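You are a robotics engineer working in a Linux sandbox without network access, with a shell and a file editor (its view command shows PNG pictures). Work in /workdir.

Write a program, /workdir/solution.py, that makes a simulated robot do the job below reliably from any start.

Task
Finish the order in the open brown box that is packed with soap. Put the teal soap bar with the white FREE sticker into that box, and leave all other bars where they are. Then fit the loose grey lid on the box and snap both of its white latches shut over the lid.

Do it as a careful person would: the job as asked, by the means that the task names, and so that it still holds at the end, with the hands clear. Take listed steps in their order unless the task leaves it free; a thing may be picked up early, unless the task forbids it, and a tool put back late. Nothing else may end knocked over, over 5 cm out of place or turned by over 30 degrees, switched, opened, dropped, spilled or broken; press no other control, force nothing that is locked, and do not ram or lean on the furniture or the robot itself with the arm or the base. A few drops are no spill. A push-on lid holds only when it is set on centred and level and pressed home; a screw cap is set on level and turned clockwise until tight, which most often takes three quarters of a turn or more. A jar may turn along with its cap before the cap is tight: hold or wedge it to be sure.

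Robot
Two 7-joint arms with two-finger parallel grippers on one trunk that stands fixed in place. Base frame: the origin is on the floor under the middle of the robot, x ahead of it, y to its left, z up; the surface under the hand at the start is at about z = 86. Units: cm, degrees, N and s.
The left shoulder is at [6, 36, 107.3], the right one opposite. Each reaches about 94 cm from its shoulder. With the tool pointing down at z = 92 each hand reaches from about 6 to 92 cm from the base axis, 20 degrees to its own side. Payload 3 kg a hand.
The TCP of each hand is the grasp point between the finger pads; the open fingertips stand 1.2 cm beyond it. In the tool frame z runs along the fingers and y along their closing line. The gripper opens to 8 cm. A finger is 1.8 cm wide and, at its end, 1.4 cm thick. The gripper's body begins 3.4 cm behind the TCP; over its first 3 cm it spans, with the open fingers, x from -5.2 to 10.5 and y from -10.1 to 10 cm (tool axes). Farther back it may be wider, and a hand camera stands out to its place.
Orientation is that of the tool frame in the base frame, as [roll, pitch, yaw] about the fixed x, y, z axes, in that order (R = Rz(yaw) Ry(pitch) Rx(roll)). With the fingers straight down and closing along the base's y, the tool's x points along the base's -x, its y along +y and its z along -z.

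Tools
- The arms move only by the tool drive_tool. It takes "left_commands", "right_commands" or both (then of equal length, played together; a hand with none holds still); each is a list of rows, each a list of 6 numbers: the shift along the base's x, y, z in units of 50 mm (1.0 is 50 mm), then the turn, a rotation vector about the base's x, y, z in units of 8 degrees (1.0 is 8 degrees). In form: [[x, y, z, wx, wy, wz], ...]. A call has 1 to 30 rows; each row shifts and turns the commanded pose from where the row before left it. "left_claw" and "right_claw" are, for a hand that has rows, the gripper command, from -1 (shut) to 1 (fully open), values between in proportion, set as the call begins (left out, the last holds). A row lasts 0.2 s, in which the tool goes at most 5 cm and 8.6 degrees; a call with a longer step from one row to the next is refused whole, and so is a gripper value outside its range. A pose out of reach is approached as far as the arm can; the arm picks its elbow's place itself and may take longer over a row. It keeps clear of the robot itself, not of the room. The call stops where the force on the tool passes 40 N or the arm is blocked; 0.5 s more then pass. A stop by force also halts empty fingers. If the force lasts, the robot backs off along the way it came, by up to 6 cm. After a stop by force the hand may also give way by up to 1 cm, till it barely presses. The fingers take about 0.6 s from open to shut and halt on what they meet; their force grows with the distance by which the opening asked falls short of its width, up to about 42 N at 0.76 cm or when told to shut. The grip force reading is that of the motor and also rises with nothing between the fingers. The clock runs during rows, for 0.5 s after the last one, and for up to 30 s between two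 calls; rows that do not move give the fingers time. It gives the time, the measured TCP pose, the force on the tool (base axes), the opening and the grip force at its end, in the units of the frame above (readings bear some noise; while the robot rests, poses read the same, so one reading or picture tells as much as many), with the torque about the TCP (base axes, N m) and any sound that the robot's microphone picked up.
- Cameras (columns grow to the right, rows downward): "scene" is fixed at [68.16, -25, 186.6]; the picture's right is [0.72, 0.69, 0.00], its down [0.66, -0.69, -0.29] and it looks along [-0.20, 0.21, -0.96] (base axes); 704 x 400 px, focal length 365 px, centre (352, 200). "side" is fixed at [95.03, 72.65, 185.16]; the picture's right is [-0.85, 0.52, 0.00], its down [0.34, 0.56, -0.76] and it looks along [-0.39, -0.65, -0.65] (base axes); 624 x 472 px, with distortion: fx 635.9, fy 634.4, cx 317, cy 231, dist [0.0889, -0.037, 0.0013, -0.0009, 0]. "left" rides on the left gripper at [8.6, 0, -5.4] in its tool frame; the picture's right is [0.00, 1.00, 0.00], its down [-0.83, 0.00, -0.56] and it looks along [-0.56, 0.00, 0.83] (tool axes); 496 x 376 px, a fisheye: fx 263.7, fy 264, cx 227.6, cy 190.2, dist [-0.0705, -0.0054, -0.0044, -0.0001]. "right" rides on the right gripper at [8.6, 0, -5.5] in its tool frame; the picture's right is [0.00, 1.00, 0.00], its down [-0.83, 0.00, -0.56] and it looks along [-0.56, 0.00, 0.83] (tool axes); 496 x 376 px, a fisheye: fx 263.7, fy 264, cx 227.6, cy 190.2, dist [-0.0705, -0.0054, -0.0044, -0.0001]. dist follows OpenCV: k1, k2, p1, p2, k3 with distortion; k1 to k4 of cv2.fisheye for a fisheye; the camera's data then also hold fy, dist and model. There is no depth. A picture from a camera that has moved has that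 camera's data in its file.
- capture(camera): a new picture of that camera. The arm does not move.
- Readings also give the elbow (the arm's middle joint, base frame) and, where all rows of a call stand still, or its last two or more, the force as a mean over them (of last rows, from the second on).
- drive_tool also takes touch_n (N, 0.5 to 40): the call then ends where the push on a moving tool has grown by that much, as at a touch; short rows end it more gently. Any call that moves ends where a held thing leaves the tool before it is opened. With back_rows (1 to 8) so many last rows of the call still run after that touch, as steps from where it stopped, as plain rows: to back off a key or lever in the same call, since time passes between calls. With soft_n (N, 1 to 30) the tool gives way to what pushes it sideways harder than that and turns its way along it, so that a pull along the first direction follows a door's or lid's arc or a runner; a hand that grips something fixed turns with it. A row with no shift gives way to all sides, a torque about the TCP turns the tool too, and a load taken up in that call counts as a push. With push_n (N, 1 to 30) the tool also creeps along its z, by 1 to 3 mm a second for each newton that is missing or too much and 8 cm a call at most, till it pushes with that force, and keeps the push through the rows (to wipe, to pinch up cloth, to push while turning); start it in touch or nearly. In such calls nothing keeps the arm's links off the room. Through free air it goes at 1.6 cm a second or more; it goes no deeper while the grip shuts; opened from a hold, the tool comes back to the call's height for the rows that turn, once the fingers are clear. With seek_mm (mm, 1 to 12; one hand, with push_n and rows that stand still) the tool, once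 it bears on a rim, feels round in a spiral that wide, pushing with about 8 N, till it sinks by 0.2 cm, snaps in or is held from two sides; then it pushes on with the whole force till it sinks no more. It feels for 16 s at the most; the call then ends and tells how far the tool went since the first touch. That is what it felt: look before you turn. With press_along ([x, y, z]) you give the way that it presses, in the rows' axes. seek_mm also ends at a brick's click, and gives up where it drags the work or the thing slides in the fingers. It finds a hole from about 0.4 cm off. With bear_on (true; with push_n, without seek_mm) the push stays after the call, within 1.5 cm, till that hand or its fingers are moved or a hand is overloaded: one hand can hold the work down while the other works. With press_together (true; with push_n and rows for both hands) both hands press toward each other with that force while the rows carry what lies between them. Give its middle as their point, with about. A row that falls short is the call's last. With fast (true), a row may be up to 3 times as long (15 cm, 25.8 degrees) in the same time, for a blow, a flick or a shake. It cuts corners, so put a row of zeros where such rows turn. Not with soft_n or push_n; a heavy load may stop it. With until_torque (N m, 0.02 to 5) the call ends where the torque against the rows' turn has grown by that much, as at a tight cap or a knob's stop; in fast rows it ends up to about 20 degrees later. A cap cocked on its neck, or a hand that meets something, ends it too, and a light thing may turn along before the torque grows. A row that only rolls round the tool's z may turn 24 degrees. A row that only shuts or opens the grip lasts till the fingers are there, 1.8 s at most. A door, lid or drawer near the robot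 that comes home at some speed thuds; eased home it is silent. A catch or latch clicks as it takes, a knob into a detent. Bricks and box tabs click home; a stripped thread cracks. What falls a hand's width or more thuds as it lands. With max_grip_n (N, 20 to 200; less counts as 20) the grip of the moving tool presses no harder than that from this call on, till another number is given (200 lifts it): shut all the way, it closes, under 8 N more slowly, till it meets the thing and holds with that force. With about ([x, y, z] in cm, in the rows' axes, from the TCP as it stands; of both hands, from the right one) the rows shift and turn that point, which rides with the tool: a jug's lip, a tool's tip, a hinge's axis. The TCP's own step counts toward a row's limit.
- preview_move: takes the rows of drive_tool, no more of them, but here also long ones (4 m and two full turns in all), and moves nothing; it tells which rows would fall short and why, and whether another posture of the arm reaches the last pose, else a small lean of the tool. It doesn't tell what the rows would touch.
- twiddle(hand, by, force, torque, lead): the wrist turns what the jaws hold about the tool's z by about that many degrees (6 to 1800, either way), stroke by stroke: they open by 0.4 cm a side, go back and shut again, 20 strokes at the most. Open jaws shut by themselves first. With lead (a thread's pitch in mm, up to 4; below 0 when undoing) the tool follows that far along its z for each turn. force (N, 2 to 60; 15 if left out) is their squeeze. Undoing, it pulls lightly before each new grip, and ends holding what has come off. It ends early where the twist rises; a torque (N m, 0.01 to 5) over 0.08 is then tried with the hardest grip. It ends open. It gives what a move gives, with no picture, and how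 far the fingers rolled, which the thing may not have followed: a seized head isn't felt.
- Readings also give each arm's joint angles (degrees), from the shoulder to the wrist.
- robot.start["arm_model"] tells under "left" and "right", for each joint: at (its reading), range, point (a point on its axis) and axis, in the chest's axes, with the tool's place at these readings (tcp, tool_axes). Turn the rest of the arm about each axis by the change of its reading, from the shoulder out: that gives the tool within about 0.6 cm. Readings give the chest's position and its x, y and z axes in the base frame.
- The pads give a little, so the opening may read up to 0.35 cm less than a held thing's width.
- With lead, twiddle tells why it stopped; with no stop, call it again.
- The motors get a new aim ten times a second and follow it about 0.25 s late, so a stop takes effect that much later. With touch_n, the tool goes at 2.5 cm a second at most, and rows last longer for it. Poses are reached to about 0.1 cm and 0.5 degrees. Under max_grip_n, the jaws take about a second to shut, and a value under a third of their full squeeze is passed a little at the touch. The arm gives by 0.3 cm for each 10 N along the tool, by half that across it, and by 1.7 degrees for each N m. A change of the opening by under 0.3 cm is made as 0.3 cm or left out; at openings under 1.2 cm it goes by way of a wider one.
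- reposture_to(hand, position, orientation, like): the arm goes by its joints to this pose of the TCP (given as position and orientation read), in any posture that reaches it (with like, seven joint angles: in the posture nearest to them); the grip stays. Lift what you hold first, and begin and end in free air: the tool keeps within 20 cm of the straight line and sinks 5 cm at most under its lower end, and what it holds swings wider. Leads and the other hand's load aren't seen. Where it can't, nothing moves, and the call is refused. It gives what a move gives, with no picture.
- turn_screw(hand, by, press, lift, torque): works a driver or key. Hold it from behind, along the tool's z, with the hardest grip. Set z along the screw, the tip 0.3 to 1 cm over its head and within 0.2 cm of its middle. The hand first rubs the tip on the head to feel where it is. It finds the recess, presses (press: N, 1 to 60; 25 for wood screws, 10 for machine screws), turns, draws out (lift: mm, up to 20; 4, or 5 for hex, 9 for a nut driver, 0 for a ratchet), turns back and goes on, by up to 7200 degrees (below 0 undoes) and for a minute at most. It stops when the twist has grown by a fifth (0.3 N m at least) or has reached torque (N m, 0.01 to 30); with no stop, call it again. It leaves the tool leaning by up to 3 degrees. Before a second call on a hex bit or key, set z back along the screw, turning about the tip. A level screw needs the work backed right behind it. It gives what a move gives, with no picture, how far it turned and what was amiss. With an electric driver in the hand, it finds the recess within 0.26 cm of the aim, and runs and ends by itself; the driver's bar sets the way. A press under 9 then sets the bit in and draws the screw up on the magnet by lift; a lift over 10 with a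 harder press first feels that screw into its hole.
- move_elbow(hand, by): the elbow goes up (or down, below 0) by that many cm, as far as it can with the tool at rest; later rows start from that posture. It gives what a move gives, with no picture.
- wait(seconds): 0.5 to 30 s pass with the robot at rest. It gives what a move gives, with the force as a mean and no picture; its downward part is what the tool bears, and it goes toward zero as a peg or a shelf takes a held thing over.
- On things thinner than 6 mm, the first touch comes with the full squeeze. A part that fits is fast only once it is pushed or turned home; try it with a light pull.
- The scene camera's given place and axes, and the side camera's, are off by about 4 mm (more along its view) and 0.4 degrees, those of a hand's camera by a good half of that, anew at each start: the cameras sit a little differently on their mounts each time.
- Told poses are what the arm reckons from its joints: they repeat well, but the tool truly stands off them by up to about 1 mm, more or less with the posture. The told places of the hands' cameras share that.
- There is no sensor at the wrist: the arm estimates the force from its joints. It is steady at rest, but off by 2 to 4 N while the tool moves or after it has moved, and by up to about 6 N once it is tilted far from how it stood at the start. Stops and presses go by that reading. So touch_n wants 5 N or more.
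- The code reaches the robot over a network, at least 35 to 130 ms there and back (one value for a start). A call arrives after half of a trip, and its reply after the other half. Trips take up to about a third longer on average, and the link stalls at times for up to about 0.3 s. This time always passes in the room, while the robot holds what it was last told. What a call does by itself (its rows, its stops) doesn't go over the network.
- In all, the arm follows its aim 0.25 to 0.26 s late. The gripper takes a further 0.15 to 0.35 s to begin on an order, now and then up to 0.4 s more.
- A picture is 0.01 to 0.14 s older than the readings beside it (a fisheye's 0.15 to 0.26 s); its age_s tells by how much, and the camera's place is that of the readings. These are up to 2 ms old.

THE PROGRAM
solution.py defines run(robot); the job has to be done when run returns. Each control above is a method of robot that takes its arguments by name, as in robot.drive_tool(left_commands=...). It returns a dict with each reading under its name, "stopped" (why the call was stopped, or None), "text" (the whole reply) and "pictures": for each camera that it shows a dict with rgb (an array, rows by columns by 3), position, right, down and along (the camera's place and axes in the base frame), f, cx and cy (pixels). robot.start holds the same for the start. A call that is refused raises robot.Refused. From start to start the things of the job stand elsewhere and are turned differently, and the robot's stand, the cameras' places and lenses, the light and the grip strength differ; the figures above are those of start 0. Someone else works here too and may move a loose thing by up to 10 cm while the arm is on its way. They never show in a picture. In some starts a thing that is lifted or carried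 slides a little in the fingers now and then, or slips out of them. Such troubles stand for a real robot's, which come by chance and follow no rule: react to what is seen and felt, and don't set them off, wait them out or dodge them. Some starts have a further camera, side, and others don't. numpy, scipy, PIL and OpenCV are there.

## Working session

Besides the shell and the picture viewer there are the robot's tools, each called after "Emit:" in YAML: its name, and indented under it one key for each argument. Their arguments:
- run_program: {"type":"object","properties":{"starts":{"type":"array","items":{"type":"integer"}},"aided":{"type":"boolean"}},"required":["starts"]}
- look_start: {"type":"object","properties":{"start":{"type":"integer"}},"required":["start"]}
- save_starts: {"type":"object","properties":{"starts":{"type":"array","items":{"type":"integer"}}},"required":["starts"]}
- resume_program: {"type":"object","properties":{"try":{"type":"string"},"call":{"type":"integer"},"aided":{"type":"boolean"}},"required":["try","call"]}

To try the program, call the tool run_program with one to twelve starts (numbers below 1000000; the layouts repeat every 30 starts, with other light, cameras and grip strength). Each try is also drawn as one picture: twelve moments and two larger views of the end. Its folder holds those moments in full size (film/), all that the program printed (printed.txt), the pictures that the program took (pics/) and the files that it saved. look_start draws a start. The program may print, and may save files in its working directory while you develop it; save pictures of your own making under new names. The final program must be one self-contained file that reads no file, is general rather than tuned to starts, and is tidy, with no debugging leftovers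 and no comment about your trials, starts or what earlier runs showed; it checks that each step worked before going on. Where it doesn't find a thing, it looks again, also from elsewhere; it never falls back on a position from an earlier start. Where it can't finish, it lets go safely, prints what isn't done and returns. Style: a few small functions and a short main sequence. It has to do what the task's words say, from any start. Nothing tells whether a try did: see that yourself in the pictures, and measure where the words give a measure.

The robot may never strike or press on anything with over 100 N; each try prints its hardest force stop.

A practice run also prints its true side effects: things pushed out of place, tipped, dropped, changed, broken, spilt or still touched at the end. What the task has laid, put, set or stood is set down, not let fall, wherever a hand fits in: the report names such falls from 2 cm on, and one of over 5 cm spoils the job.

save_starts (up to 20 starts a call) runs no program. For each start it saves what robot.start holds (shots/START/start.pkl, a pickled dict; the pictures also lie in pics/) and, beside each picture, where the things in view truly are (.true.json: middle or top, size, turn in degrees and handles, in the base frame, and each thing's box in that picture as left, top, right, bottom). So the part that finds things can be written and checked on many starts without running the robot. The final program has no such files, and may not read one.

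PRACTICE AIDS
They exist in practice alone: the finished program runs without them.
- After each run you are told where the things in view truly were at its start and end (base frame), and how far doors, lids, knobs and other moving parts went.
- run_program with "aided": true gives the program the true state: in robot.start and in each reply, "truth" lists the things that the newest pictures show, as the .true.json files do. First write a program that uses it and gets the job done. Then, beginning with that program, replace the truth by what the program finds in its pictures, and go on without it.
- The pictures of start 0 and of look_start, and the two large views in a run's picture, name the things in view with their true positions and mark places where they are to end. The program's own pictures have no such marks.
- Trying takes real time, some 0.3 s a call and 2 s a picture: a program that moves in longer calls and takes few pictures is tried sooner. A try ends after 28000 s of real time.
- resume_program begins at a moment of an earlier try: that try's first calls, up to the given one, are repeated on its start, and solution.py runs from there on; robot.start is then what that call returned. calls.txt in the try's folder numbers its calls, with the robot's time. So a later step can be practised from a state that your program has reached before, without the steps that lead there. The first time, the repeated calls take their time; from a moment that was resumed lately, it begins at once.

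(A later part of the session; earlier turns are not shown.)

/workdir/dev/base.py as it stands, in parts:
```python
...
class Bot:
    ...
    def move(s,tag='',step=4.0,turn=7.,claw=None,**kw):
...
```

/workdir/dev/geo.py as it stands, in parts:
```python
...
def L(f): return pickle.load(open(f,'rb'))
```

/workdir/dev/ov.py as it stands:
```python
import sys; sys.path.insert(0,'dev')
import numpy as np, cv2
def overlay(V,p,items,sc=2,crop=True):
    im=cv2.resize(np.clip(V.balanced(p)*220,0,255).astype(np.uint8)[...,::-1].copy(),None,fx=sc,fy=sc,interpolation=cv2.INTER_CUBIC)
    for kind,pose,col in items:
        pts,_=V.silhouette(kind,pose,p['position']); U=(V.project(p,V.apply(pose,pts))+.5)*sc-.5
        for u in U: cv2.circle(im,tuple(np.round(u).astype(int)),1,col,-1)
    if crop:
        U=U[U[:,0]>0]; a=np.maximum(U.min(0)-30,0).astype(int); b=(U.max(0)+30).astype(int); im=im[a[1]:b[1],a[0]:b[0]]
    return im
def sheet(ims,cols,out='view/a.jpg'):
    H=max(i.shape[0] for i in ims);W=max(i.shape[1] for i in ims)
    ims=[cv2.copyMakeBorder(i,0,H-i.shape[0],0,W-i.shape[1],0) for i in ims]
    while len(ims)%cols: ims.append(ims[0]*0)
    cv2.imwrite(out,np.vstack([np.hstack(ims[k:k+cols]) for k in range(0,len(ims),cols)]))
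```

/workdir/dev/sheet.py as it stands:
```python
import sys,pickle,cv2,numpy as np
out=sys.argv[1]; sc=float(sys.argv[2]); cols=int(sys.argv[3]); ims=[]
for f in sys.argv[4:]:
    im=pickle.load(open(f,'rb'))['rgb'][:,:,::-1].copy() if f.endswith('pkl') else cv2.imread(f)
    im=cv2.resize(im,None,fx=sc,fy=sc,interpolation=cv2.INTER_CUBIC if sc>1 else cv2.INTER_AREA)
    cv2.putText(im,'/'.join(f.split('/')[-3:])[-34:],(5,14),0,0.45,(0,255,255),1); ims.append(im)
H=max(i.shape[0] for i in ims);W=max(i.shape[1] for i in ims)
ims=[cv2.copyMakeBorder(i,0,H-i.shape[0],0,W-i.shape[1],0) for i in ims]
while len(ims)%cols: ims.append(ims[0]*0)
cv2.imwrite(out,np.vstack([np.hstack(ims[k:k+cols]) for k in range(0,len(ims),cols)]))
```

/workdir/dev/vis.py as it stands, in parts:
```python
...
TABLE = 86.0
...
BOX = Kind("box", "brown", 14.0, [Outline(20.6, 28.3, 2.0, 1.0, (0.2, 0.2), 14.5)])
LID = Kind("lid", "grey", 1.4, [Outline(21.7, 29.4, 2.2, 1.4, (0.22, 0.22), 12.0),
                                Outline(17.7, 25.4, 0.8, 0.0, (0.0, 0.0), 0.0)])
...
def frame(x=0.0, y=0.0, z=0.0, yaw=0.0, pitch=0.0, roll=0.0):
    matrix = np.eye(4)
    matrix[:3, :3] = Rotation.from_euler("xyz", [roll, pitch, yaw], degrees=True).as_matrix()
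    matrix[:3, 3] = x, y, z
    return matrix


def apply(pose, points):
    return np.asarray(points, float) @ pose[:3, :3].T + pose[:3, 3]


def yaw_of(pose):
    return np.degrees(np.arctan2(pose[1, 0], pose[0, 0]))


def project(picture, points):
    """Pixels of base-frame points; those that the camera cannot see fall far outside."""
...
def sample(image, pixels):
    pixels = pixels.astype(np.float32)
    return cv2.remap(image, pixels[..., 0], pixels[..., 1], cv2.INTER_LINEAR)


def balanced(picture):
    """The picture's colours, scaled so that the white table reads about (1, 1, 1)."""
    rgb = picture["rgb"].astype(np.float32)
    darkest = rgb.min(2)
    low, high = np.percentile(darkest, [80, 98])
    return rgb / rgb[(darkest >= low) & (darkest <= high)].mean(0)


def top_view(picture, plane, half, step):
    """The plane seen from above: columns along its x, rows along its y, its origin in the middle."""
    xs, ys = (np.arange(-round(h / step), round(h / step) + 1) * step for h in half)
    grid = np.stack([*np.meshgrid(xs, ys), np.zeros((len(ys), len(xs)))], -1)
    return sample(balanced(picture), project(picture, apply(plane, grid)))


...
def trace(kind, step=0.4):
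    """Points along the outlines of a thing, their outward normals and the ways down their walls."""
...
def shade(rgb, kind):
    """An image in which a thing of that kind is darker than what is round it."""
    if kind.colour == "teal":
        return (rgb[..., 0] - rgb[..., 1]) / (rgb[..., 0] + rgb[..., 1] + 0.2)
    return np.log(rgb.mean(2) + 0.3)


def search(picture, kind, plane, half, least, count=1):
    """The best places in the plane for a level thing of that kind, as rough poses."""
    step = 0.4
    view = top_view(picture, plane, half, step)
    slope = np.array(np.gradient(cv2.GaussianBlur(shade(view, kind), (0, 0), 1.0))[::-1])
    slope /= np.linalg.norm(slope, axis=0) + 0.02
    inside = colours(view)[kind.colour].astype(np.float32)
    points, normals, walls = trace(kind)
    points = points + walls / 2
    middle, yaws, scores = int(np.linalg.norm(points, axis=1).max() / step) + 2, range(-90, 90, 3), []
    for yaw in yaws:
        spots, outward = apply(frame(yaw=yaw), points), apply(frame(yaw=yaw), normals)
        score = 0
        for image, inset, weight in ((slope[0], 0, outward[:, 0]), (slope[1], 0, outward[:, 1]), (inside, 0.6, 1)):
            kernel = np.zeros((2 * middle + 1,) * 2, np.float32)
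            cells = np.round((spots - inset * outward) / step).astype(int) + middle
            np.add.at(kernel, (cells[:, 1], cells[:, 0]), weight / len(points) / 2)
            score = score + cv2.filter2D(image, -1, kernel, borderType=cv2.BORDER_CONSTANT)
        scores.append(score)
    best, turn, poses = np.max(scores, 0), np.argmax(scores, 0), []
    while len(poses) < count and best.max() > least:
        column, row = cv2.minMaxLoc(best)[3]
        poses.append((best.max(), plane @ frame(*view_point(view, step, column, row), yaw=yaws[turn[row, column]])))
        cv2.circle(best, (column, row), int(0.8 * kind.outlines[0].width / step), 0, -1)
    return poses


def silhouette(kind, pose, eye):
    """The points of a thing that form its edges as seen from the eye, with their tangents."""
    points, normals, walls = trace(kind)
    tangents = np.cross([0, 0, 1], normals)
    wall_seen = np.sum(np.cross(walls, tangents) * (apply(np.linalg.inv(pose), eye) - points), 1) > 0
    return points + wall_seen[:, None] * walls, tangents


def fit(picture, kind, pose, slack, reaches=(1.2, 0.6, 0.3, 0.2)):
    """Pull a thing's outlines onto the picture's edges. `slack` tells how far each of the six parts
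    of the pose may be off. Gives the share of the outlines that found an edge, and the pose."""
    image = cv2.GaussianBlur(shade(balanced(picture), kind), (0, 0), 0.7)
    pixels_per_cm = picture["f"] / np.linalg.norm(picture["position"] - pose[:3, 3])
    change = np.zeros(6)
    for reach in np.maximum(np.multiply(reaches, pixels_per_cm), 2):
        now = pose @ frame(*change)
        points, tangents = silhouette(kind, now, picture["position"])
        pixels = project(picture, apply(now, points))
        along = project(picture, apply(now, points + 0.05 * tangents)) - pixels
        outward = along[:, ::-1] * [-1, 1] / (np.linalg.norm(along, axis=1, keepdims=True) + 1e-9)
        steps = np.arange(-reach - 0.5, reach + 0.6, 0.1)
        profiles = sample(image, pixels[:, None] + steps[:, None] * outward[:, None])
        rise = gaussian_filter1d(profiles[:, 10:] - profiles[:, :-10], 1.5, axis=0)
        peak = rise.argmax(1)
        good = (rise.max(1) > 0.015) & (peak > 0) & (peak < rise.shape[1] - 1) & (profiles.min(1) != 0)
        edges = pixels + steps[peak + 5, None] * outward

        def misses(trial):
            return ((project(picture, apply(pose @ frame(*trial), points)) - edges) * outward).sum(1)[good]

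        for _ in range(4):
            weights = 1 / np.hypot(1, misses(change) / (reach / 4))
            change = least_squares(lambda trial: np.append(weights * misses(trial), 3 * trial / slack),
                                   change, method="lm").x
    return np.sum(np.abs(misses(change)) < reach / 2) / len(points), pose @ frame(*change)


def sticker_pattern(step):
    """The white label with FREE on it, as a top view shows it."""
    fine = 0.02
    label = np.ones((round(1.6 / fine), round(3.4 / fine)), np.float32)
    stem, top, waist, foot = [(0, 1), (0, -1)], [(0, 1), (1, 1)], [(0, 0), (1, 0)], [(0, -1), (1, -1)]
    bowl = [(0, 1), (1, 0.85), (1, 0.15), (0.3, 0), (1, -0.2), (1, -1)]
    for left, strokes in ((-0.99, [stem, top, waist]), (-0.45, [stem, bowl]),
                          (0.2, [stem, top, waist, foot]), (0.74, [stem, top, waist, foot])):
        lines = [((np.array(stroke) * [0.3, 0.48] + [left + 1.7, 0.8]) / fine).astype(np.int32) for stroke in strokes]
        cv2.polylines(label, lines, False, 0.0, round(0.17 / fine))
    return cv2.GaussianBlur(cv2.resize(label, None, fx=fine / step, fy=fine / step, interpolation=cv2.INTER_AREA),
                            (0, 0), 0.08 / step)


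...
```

View /workdir/view/a.jpg

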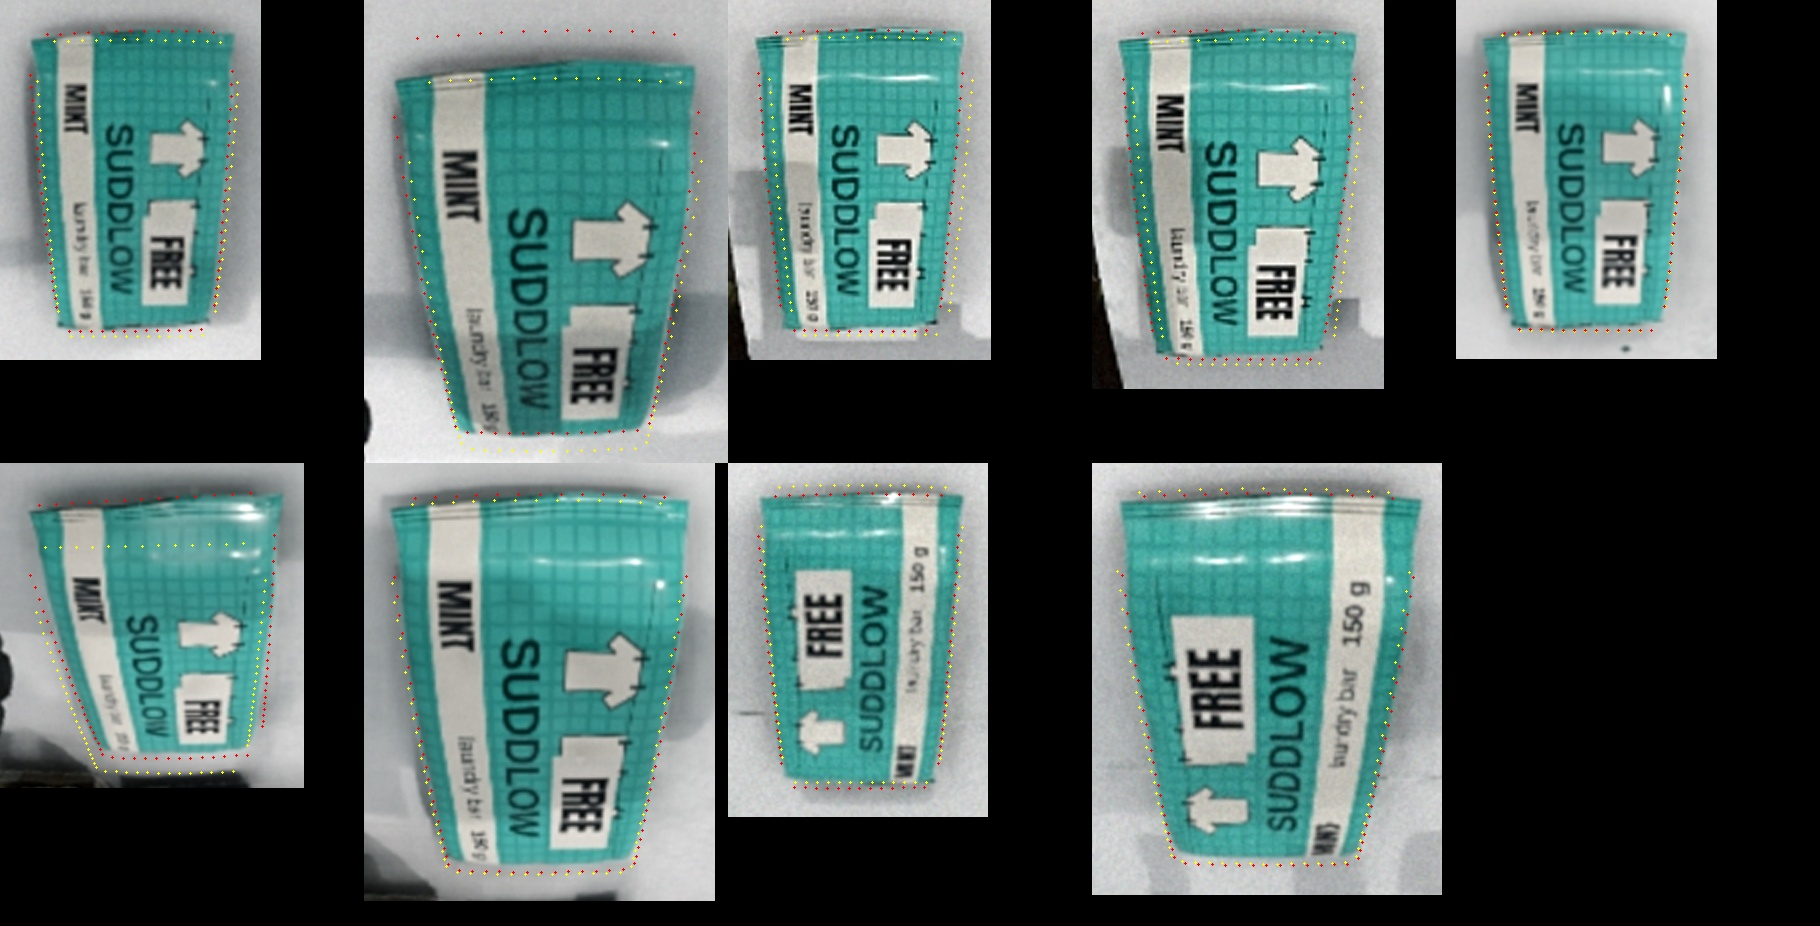

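```bash
cd /workdir && python - <<'E'
s=open('dev/vis.py').read()
a=s.index('def silhouette('); b=s.index('def sticker_pattern(')
s=s[:a]+'''def silhouette(kind, pose, eye):
    """The points of a thing that form its edges as seen from the eye, with their outward normals."""
    points, normals, walls = trace(kind)
    facing = np.cross(walls, np.cross([0, 0, 1], normals))
    wall_seen = np.sum(facing * (apply(np.linalg.inv(pose), eye) - points), 1) > 0
    return points + wall_seen[:, None] * walls, normals


def fit(picture, kind, pose, slack, reaches=(1.4, 0.8, 0.5, 0.4)):
    """Pull a thing's outlines onto the picture's edges. `slack` tells how far each of the six parts
    of the pose may be off. Gives the share of the outlines that found an edge, and the pose."""
    image = cv2.GaussianBlur(shade(balanced(picture), kind), (0, 0), 0.7)
    change = np.zeros(6)
    for reach in reaches:
        now = pose @ frame(*change)
        points, normals = silhouette(kind, now, picture["position"])
        pixels, outer, ahead = (project(picture, apply(now, points + 0.01 * way))
                                for way in (0, normals, np.cross([0, 0, 1], normals)))
        outward = (ahead - pixels)[:, ::-1] * [-1, 1] / (np.linalg.norm(ahead - pixels, axis=1)[:, None] + 1e-9)
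        pixels_per_cm = np.maximum(np.sum((outer - pixels) * outward, 1) / 0.01, 4)
        steps = np.linspace(-reach, reach, 81) * pixels_per_cm[:, None]
        inside, outside = (sample(image, pixels[:, None] + (steps + side)[..., None] * outward[:, None])
                           for side in (-0.5, 0.5))
        rise = gaussian_filter1d(outside - inside, 1.5, axis=0)
        peak = rise.argmax(1)
        good = (rise.max(1) > 0.015) & (peak > 0) & (peak < 80) & np.all(inside * outside != 0, 1)
        edges = pixels + steps[np.arange(len(steps)), peak, None] * outward

        def misses(trial):
            seen = project(picture, apply(pose @ frame(*trial), points))
            return (np.sum((seen - edges) * outward, 1) / pixels_per_cm)[good]

        for _ in range(4):
            weights = 1 / np.hypot(1, misses(change) / (reach / 3))
            change = least_squares(lambda trial: np.append(weights * misses(trial), 0.3 * trial / slack),
                                   change, method="lm").x
    return np.sum(np.abs(misses(change)) < 0.2) / len(points), pose @ frame(*change)


'''+s[b:]
s=s.replace('''    view = top_view(picture, plane, half, step)
    slope''','''    view = top_view(picture, plane @ frame(z=-kind.outlines[0].drop / 2), half, step)
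    slope''')
open('dev/vis.py','w').write(s)
E
python dev/tbar2.py runs/007_start*/*_hover_left.pkl
cat > dev/tlid.py <<'E'
import sys,glob,pickle,json; sys.path.insert(0,'dev')
import vis as V
from vis import *
from geo import L
from ov import *
SL=np.array([3,3,.01,10,.01,.01])
ims=[]
kind={'lid':LID,'box':BOX}[sys.argv[1]]; name={'lid':'box lid','box':'storage box'}[sys.argv[1]]
for f in sys.argv[2:]:
    p=L(f); st=f.split('/')[1]; 
    T=[t for g in [f]+sorted(glob.glob(f'runs/{st}/00*.pkl')) for t in L(g)['truth'] if t['name']==name]
    c=T[0]['centre']
    r=search(p,kind,frame(60,0,TABLE+kind.height),(45,50),0.3,1)
    if not r: print(f,'none'); continue
    sc,pose=r[0]
    sh,q=fit(p,kind,pose,SL); tr=frame(c[0],c[1],TABLE+kind.height,T[0]['yaw']-90)
    d=np.linalg.inv(tr)@q; d0=np.linalg.inv(tr)@pose
    print(f[-28:],'%.2f %.2f'%(sc,sh),d0[:2,3].round(2),d[:2,3].round(2),'%.1f'%((yaw_of(d)+90)%180-90))
    ims.append(overlay(V,p,[(kind,tr,(0,255,255)),(kind,q,(0,0,255))]))
sheet(ims,4)
E
python dev/tlid.py box runs/007_start*/{00_survey_right,00_survey_scene,01_box_right,*boxwatch_right}.pkl runs/007_start{1,3,4}/*lidlook_left.pkl
python dev/tlid.py lid runs/007_start*/00_survey_{right,left}.pkl runs/007_start{1,3,4}/*lidlook_right.pkl
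```

```text
007_start1/02_hover_left.pkl 0.79 0.90 0.91 [ 0.22 -0.87] [ 0.13 -0.35] -0.1
007_start1/03_hover_left.pkl 0.77 0.81 0.91 [ 0.22 -0.87] [ 0.12 -0.96] 0.3
07_start13/02_hover_left.pkl 0.83 0.99 0.91 [ 0.39 -0.41] [ 0.35 -0.26] -0.3
07_start13/03_hover_left.pkl 0.81 0.92 0.92 [ 0.39 -0.41] [ 0.27 -0.33] -0.7
007_start3/02_hover_left.pkl 0.77 1.00 0.91 [ 0.25 -0.51] [-0.02 -0.13] 0.2
007_start3/03_hover_left.pkl 0.66 0.78 0.90 [-0.06 -1.26] [-0.3  -1.39] -0.3
007_start3/04_hover_left.pkl 0.75 0.82 0.90 [ 0.23 -0.52] [-0.07 -0.5 ] -0.5
007_start4/02_hover_left.pkl 0.82 0.88 0.95 [-0.  0.] [-0.06 -0.1 ] -0.3
007_start4/03_hover_left.pkl 0.75 0.83 0.91 [0.41 0.39] [0.09 0.42] -0.3
7_start1/00_survey_right.pkl 0.77 0.94 [0.91 0.27] [0.35 0.04] 0.3
_start13/00_survey_right.pkl 0.80 0.83 [0.11 0.3 ] [-0.11  0.11] 0.1
7_start3/00_survey_right.pkl 0.95 1.00 [0.11 0.4 ] [0.48 0.2 ] 0.3
7_start4/00_survey_right.pkl 0.76 0.65 [0.51 0.28] [-0.02  0.37] 0.1
7_start1/00_survey_scene.pkl 0.96 1.00 [-0.32 -0.49] [-0.28 -0.65] 0.1
_start13/00_survey_scene.pkl 0.78 0.83 [ 0.08 -0.5 ] [ 0.13 -0.44] 0.1
7_start3/00_survey_scene.pkl 0.52 0.58 [ 0.06 -1.2 ] [-0.01 -0.57] -0.2
7_start4/00_survey_scene.pkl 0.97 1.00 [ 0.1 -0.1] [ 0.13 -0.1 ] 0.5
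/007_start1/01_box_right.pkl 0.95 0.96 [0.11 0.3 ] [ 0.08 -0.01] 0.2
007_start13/01_box_right.pkl 0.95 0.58 [-0.3  -0.09] [-0.33 -0.2 ] 0.7
/007_start3/01_box_right.pkl 0.96 0.96 [0.11 0.4 ] [0.44 0.16] 0.2
/007_start4/01_box_right.pkl 0.95 0.98 [-0.29  0.31] [0.05 0.07] 0.2
start1/04_boxwatch_right.pkl 0.84 0.90 [-0.29  0.31] [-0.03 -0.07] 0.0
tart13/04_boxwatch_right.pkl 0.77 0.85 [0.11 0.3 ] [-0.18  0.05] -0.3
start3/05_boxwatch_right.pkl 0.83 0.84 [-0.27  0.81] [-0.05  0.57] 0.1
start4/04_boxwatch_right.pkl 0.89 0.97 [-0.29  0.31] [-0.38  0.1 ] -0.3
7_start1/09_lidlook_left.pkl 0.94 0.85 [ 0.08 -0.5 ] [ 0.19 -0.28] 0.1
7_start3/10_lidlook_left.pkl 0.96 0.88 [ 0.1 -0. ] [-0.09 -0.13] 0.1
7_start4/09_lidlook_left.pkl 0.96 0.82 [-0.3  -0.09] [-0.08 -0.21] 0.4
7_start1/00_survey_right.pkl 0.78 0.89 [ 0.2 -0.4] [0.13 0.  ] -0.0
_start13/00_survey_right.pkl 0.69 0.45 [-3.8  4.4] [-3.79  4.04] -89.6
7_start3/00_survey_right.pkl 0.75 0.68 [0.6 0. ] [0.62 0.19] -0.0
7_start4/00_survey_right.pkl 0.80 0.54 [0.2 0. ] [0.08 0.21] -0.3
07_start1/00_survey_left.pkl 0.80 0.78 [0.6 0.4] [0.64 0.21] 0.1
7_start13/00_survey_left.pkl 0.72 0.57 [1.4 0.4] [0.61 0.24] -0.3
07_start3/00_survey_left.pkl 0.72 0.70 [-0.6  0. ] [ 0.15 -0.4 ] -0.1
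07_start4/00_survey_left.pkl 0.85 0.86 [-0.2  0. ] [-0.16 -0.39] 0.1
_start1/09_lidlook_right.pkl 0.78 0.99 [-0.2 -0.4] [-0.01 -0.05] -0.1
_start3/10_lidlook_right.pkl 0.72 0.99 [-0.2  0. ] [-0.1   0.56] 0.1
_start4/09_lidlook_right.pkl 0.66 0.37 [-1.  -2.4] [-0.46 -2.15] 0.1
```

View /workdir/view/a.jpg

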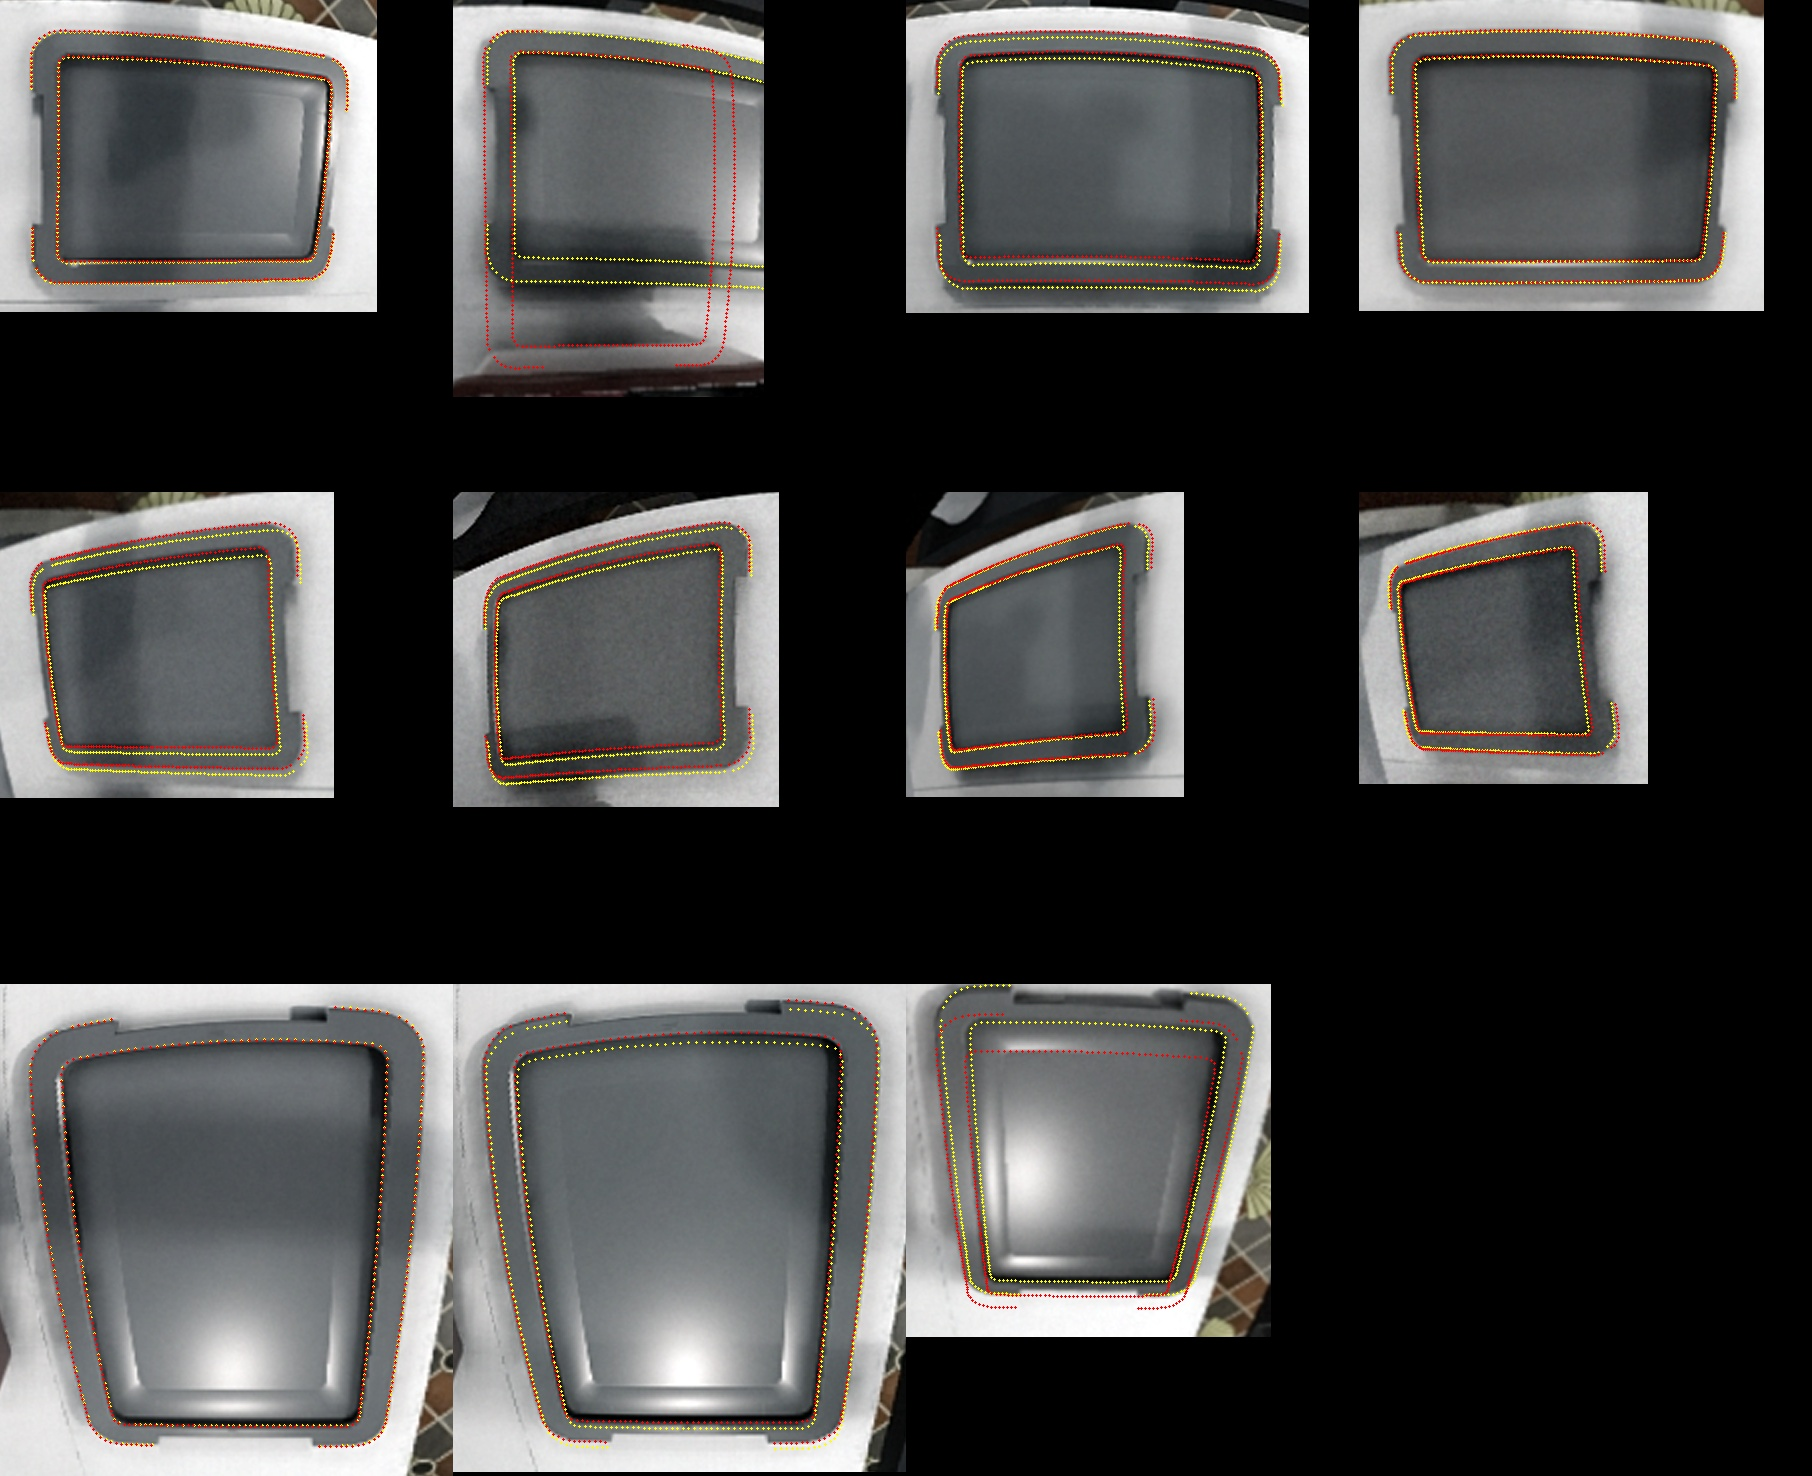

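```bash
cd /workdir && python - <<'E'
import json,glob,numpy as np
names=set()
for s in range(30):
    T=[]
    for f in glob.glob(f'shots/{s}/pics/*.true.json'):
        d=json.load(open(f)); d=d if isinstance(d,list) else d.get('things',d)
        T+=d
    if not T: continue
    names|={t['name'] for t in T}
    g=lambda n:[t for t in T if t['name']==n]
    if not g('stickered soap bar') : print(s,'no bar'); continue
    b=g('stickered soap bar')[0]; B=np.array(g('storage box')[0]['centre']); c=np.array(b['centre'])
    others={tuple(t['centre']):t for t in T if t['name']=='soap bar' and abs(t['centre'][1]-B[1])>15}
    def rect(t,n=12):
        a=np.radians(t['yaw']); u=np.array([np.cos(a),np.sin(a)]); v=np.array([-u[1],u[0]])
        return np.array([t['centre'][:2]+u*i*t['size'][0]/2+v*j*t['size'][1]/2 for i in np.linspace(-1,1,n) for j in np.linspace(-1,1,n)])
    a=np.radians(b['yaw']); v=np.array([-np.sin(a),np.cos(a)])
    fing=np.array([c[:2]+v*k for k in(-5.4,5.4)])
    gap=min(np.linalg.norm(rect(t)[:,None]-fing,axis=2).min() for t in others.values())
    print(s,c[:2],b['yaw'],'rel',(c-B)[:2].round(1),'dL %.1f dR %.1f'%(np.hypot(c[0]-6,c[1]-36),np.hypot(c[0]-6,c[1]+36)),'finger gap %.1f'%gap)
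print(names)
for t in T:
    if 'soap' not in t['name']: print(t)
E
```

```text
0 [47.8 16. ] 30.0 rel [-20.9  29.3] dL 46.3 dR 66.7 finger gap 30.2Traceback (most recent call last):
  File "<stdin>", line 19, in <module>
ValueError: min() iterable argument is empty
```

```bash
cd /workdir && python dev/sheet.py view/a.jpg 1 3 shots/{13,3,7}/pics/000_side.png shots/{13,3,7}/pics/000_left.png; ls runs/007_start13/film
```

```text
00_0s.png
01_2s.png
02_14s.png
03_19s.png
04_32s.png
05_32s.png
06_40s.png
07_47s.png
08_59s.png
09_65s.png
10_76s.png
11_80s.png
```

View /workdir/view/a.jpg

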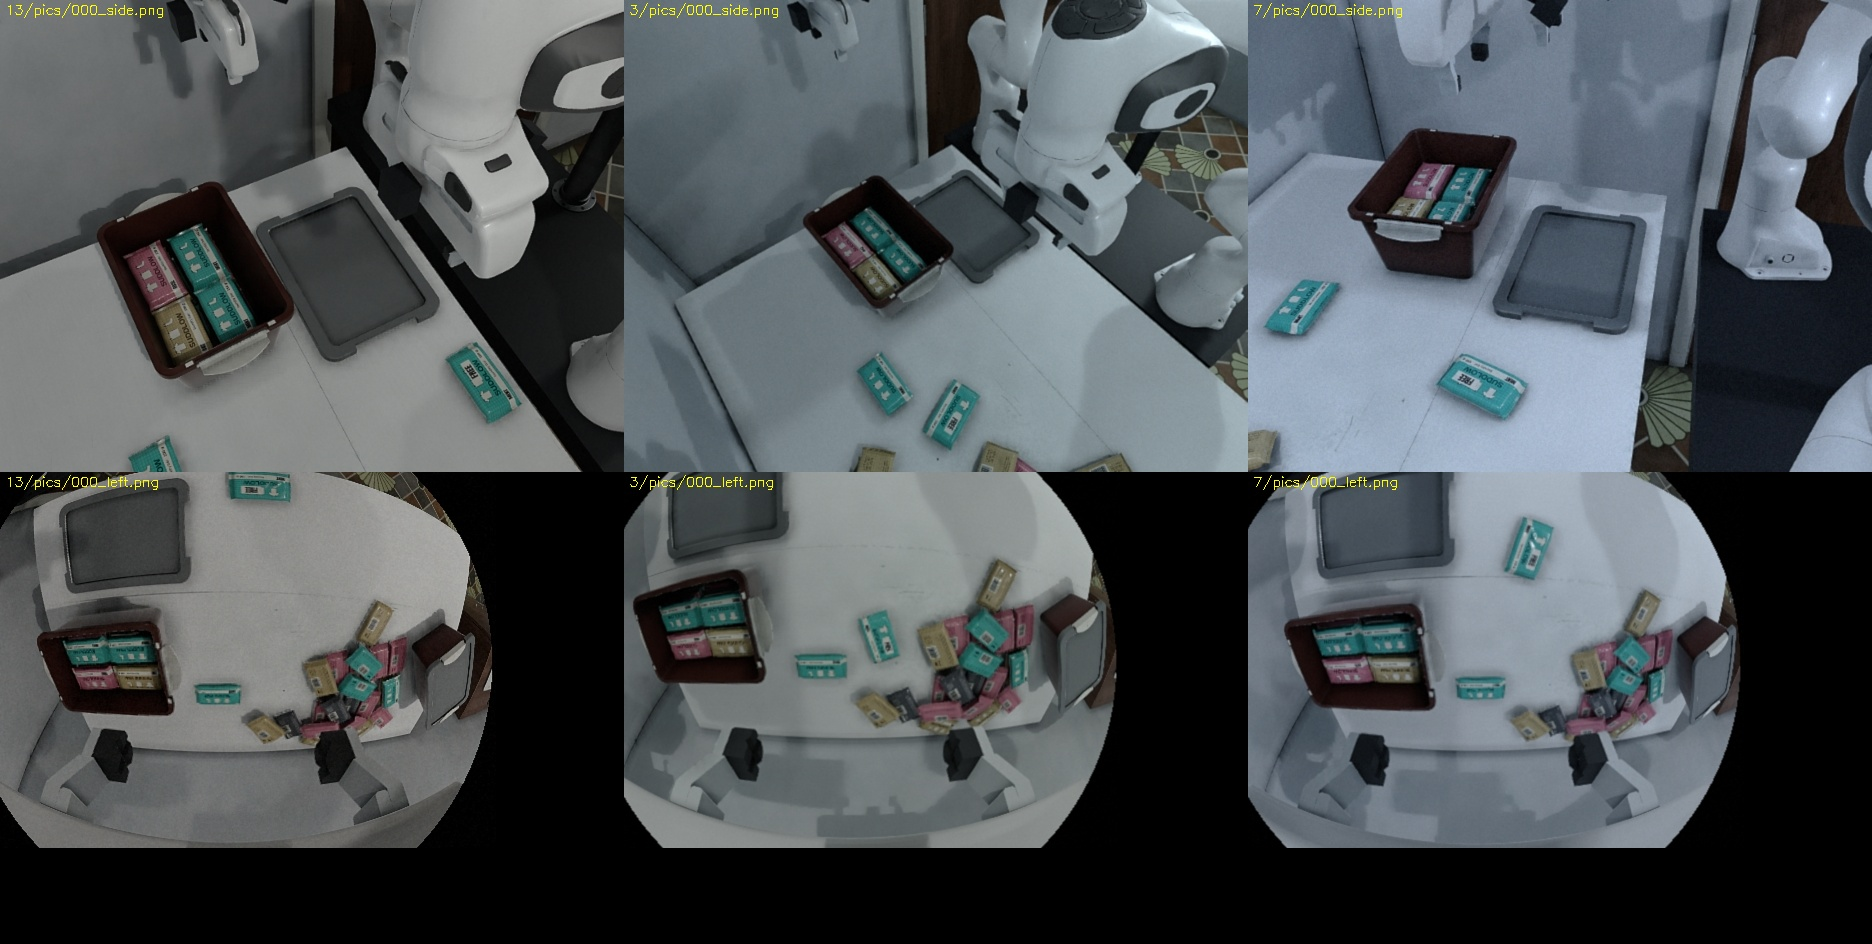

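View /workdir/runs/007_start3/film.png

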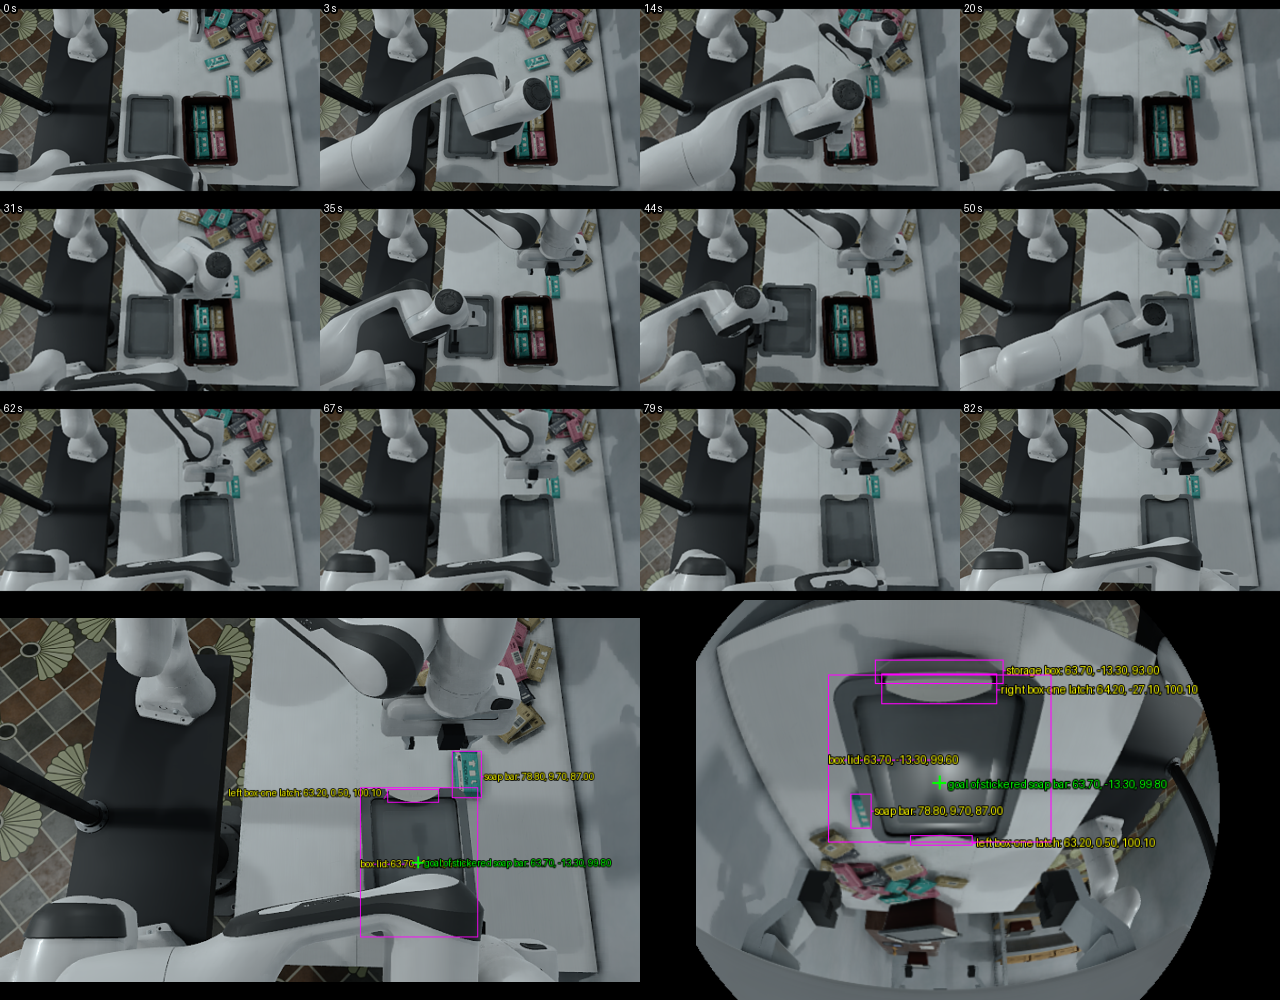

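```bash
cd /workdir && python - <<'E'
import json,glob,numpy as np
names=set(); data={}
for s in range(30):
    T=[]
    for f in glob.glob(f'shots/{s}/pics/*.true.json'):
        d=json.load(open(f)); d=d if isinstance(d,list) else d.get('things',d)
        T+=d
    data[s]=T
others={}
for s,T in data.items():
    g=[t for t in T if t['name']=='storage box']
    if not g: continue
    B=np.array([*g[0]['centre'][:2],0])
    for t in T:
        if t['name']=='soap bar' and t['centre'][1]-B[1]>15:
            c=np.array(t['centre'])-B; others[tuple(np.round(c))]=dict(t,centre=c)
print(len(others))
def rect(t,n=12):
    a=np.radians(t['yaw']); u=np.array([np.cos(a),np.sin(a)]); v=np.array([-u[1],u[0]])
    return np.array([t['centre'][:2]+u*i*t['size'][0]/2+v*j*t['size'][1]/2 for i in np.linspace(-1,1,n) for j in np.linspace(-1,1,n)])
for s,T in data.items():
    if not T: continue
    names|={t['name'] for t in T}
    g=lambda n:[t for t in T if t['name']==n]
    if not g('stickered soap bar') : print(s,'no bar'); continue
    b=g('stickered soap bar')[0]; B=np.array(g('storage box')[0]['centre']); c=np.array(b['centre'])
    a=np.radians(b['yaw']); v=np.array([-np.sin(a),np.cos(a)])
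    fing=np.array([(c-B)[:2]+v*k for k in(-5.4,5.4)])
    gap=min(np.linalg.norm(rect(t)[:,None]-fing,axis=2).min() for t in others.values())
    print(s,c[:2],b['yaw'],'rel',(c-B)[:2].round(1),'dL %.1f dR %.1f'%(np.hypot(c[0]-6,c[1]-36),np.hypot(c[0]-6,c[1]+36)),'finger gap %.1f'%gap)
print(names)
E
```

```text
2
0 [47.8 16. ] 30.0 rel [-20.9  29.3] dL 46.3 dR 66.7 finger gap 30.2
1 [43.6 35.7] -41.0 rel [-30.1  39. ] dL 37.6 dR 81.0 finger gap 29.9
2 [58.3 36.7] -146.0 rel [-10.4  45. ] dL 52.3 dR 89.6 finger gap 12.9
3 [71.7 22.5] 19.0 rel [ 8.  35.7] dL 67.1 dR 88.0 finger gap 2.4
4 [59.4 32. ] -178.0 rel [-14.3  45.3] dL 53.5 dR 86.5 finger gap 17.5
5 [44.5 21.9] -29.0 rel [-24.2  35.1] dL 41.0 dR 69.5 finger gap 26.0
6 [44.4 23.7] -150.0 rel [-19.3  37. ] dL 40.3 dR 71.0 finger gap 25.0
7 [46.5 18.4] -17.0 rel [-17.2  31.7] dL 44.2 dR 67.8 finger gap 21.8
8 [51.5 33.3] -101.0 rel [-12.2  46.6] dL 45.6 dR 82.9 finger gap 10.2
9 [39.8 30.3] 154.0 rel [-28.9  43.5] dL 34.3 dR 74.4 finger gap 29.4
10 [38.7 24.3] -144.0 rel [-30.   37.5] dL 34.7 dR 68.6 finger gap 33.4
11 [53.6 28.4] 74.0 rel [-15.1  36.7] dL 48.2 dR 80.1 finger gap 17.7
12 [31.8 16.5] -25.0 rel [-31.9  24.8] dL 32.3 dR 58.5 finger gap 37.5
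13 [29.9 28. ] -89.0 rel [-33.8  31.3] dL 25.2 dR 68.3 finger gap 35.6
14 [45.3 26.2] 97.0 rel [-18.4  29.5] dL 40.5 dR 73.6 finger gap 23.0
15 [36.7 26.4] -93.0 rel [-32.   34.6] dL 32.2 dR 69.5 finger gap 32.7
16 [38.6 26.8] -53.0 rel [-25.1  40. ] dL 33.9 dR 70.8 finger gap 24.3
17 [77.7 27.1] -40.0 rel [ 4.  35.3] dL 72.3 dR 95.5 finger gap 4.0
18 [47.6 30.2] -124.0 rel [-26.1  33.5] dL 42.0 dR 78.2 finger gap 30.2
19 [51.1 33. ] -91.0 rel [-22.6  41.3] dL 45.2 dR 82.4 finger gap 21.4
20 [44.9 33.1] -144.0 rel [-18.8  46.3] dL 39.0 dR 79.3 finger gap 19.6
21 [48.7 37. ] -126.0 rel [-20.   50.2] dL 42.7 dR 84.6 finger gap 18.6
22 [42.3 17. ] 5.0 rel [-21.4  25.3] dL 41.0 dR 64.2 finger gap 30.3
23 [39.5 28.4] 130.0 rel [-29.2  41.6] dL 34.4 dR 72.6 finger gap 28.2
24 [40.  27.8] 25.0 rel [-28.7  36. ] dL 35.0 dR 72.3 finger gap 34.1
25 [48.3 31.5] 149.0 rel [-20.4  39.8] dL 42.5 dR 79.7 finger gap 20.9
27 [59.6 30.5] 159.0 rel [-14.1  33.8] dL 53.9 dR 85.4 finger gap 17.9
28 [38.4 19.4] 61.0 rel [-30.3  27.7] dL 36.4 dR 64.2 finger gap 36.4
29 [48.8 21.5] -98.0 rel [-19.9  29.8] dL 45.2 dR 71.7 finger gap 24.9
{'soap bar', 'left box-one latch', 'stickered soap bar', 'box lid', 'storage box', 'right box-one latch'}
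```

```bash
cd /workdir && grep -n "" runs/007_start3/calls.txt | sed -n 30,60p | tr '\n' ';'; echo; grep -n -A12 "lidup" runs/007_start3/printed.txt | cut -c1-260; grep -n "watch" runs/007_start4/printed.txt | cut -c1-420
```

```text
30:30 31.0 s drive_tool;31:31 31.0 s capture;32:32 31.1 s capture;33:33 32.6 s drive_tool;34:34 32.6 s capture;35:35 35.3 s drive_tool;36:36 35.4 s capture;37:37 35.4 s capture;38:38 35.4 s capture;39:39 37.2 s drive_tool;40:40 37.2 s capture;41:41 37.3 s capture;42:42 37.4 s capture;43:43 40.0 s drive_tool;44:44 41.4 s drive_tool;45:45 43.7 s drive_tool;46:46 43.8 s capture;47:47 43.8 s capture;48:48 43.9 s capture;49:49 47.0 s drive_tool;50:50 47.1 s capture;51:51 47.1 s capture;52:52 47.2 s capture;53:53 50.0 s drive_tool;54:54 51.0 s drive_tool;55:55 52.1 s drive_tool;56:56 54.0 s drive_tool;57:57 54.1 s capture;58:58 54.1 s capture;59:59 55.8 s drive_tool;60:60 56.8 s drive_tool;
38:  > lidup | box lid [39.1, -10.1, 102.7] -90.0 0 | left box- [63.1, 1.6, 98.2] 170.0  | right box [64.2, -28.1, 98.2] 170.0  | stickered [61.6, -7.3, 95.7] -88.0 0 | storage b [63.7, -13.2, 93.0] -88.0 0
39-carry right t 47.0 [53.81, -13.53, 103.53] [179.9, 0.0, -87.8] F [-0.5, 0.5, -2.0] op 2.16 31.3 stop  []
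40-  > lidover | box lid [63.9, -13.2, 102.3] -88.0 0 | left box- [63.1, 1.6, 98.2] 170.0  | right box [64.2, -28.1, 98.2] 170.0  | stickered [61.6, -7.3, 95.7] -88.0 0 | storage b [63.7, -13.2, 93.0] -88.0 0
41-touch right t 50.0 [53.76, -13.55, 100.87] [-179.9, 0.1, -87.8] F [-1.5, 1.2, -0.3] op 2.16 31.0 stop stopped in row 11 (right hand): the force on the tool changed by as mu ['heard: snap']
42-open right t 51.0 [53.86, -13.55, 100.86] [-179.9, 0.1, -87.8] F [-0.7, 1.4, 0.5] op 3.98 0.1 stop  []
43-up right t 52.1 [53.76, -13.59, 105.99] [-179.9, 0.1, -87.8] F [-0.3, 0.6, 0.0] op 3.98 0.1 stop  []
44-away right t 54.0 [62.49, -33.2, 118.13] [-179.8, 14.6, -87.3] F [-0.4, 0.7, -0.8] op 7.98 0.2 stop  []
45-  > lidon | box lid [63.7, -13.2, 99.6] -88.0 0 | left box- [63.1, 1.6, 98.2] 170.0  | right box [64.2, -28.1, 98.2] 170.0  | stickered [61.6, -7.3, 95.7] -88.0 0 | storage b [63.7, -13.2, 93.0] -88.0 0
46-pre left t 55.8 [62.9, 8.12, 104.05] [179.8, 44.9, 91.9] F [-0.9, 1.3, 0.1] op 0.0 23.8 stop  []
47-pre left t 56.8 [62.81, 6.87, 96.66] [179.9, 45.0, 92.1] F [-0.7, 0.7, 1.4] op 0.0 23.9 stop  []
48-elbow [24.48, 34.39, 134.2] [-7.9, 21.2, 30.3, 116.3, 53.0, 39.8, -109.3]
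49-sweep 2.9 -2.5 left t 59.3 [63.21, 4.13, 96.53] [-179.9, 44.9, 92.5] F [0.1, 1.1, 0.3] op 0.0 24.4 stop  []
50-sweep 2.9 2 left t 61.8 [62.95, 3.98, 101.16] [-179.8, 45.3, 92.1] F [-0.4, 1.0, -0.6] op 0.0 23.9 stop  []
14:  > boxwatch | 
28:watch left t 34.2 [70.89, -2.27, 117.02] [179.8, 5.5, 92.4] F [-0.4, 0.8, 0.1] op 8.0 0.1 stop  []
29:watch right t 34.2 [51.75, -26.08, 115.69] [179.7, 4.2, -88.6] F [-2.0, 0.6, -0.3] op 8.0 0.1 stop  []
53:watch left t 70.9 [73.04, 2.76, 122.15] [179.7, 15.2, 92.5] F [0.4, 0.7, -0.2] op 8.0 0.0 stop  []
64:watch right t 86.6 [74.26, -29.3, 121.95] [-179.7, 14.6, -87.9] F [0.1, -2.2, -2.9] op 8.0 0.1 stop  []
```

```bash
cd /workdir && cat dev/base.py > solution.py && cat >> solution.py <<'E'
def run(robot):
    b=Bot(robot); b.show=lambda *a:None
    p,R=b.pose('right'); p=p+[-0.15,-0.03,0]
    def lid():
        r=robot.capture(camera='side'); t=[t for t in r['truth'] if t['name'] in('box lid','storage box')]
        return [(x['centre'],x['yaw'],x['tilt']) for x in t]
    for m in (0.9,0.7,0.55,0.4,0.3,0.2):
      for d in ((1,0),(-1,0),(0,1),(0,-1)):
        o=np.array([*d,0])*m
        b.move(right=(p+o,R)); l0=lid()
        b.move(right=(p+o+[0,0,-3.5],R),step=0.3,touch_n=8); r=b.last
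        s=[l for l in r['text'].split('\n') if 'heard' in l]
        print(o[:2],l0[0][0],'->',r['right_position'],r['right_orientation'][:2],r['right_wrist_force'],s,lid())
        b.move(right=([*r['right_position'][:2],103.5],R),step=0.3,touch_n=12)
        if s or b.last['stopped']: print('   up',b.last['right_position'],b.last['right_wrist_force'],b.last['stopped'],[l for l in b.last['text'].split('\n') if 'heard' in l],lid())
        if b.last['stopped']: return
E
```

```text
(no output)
```

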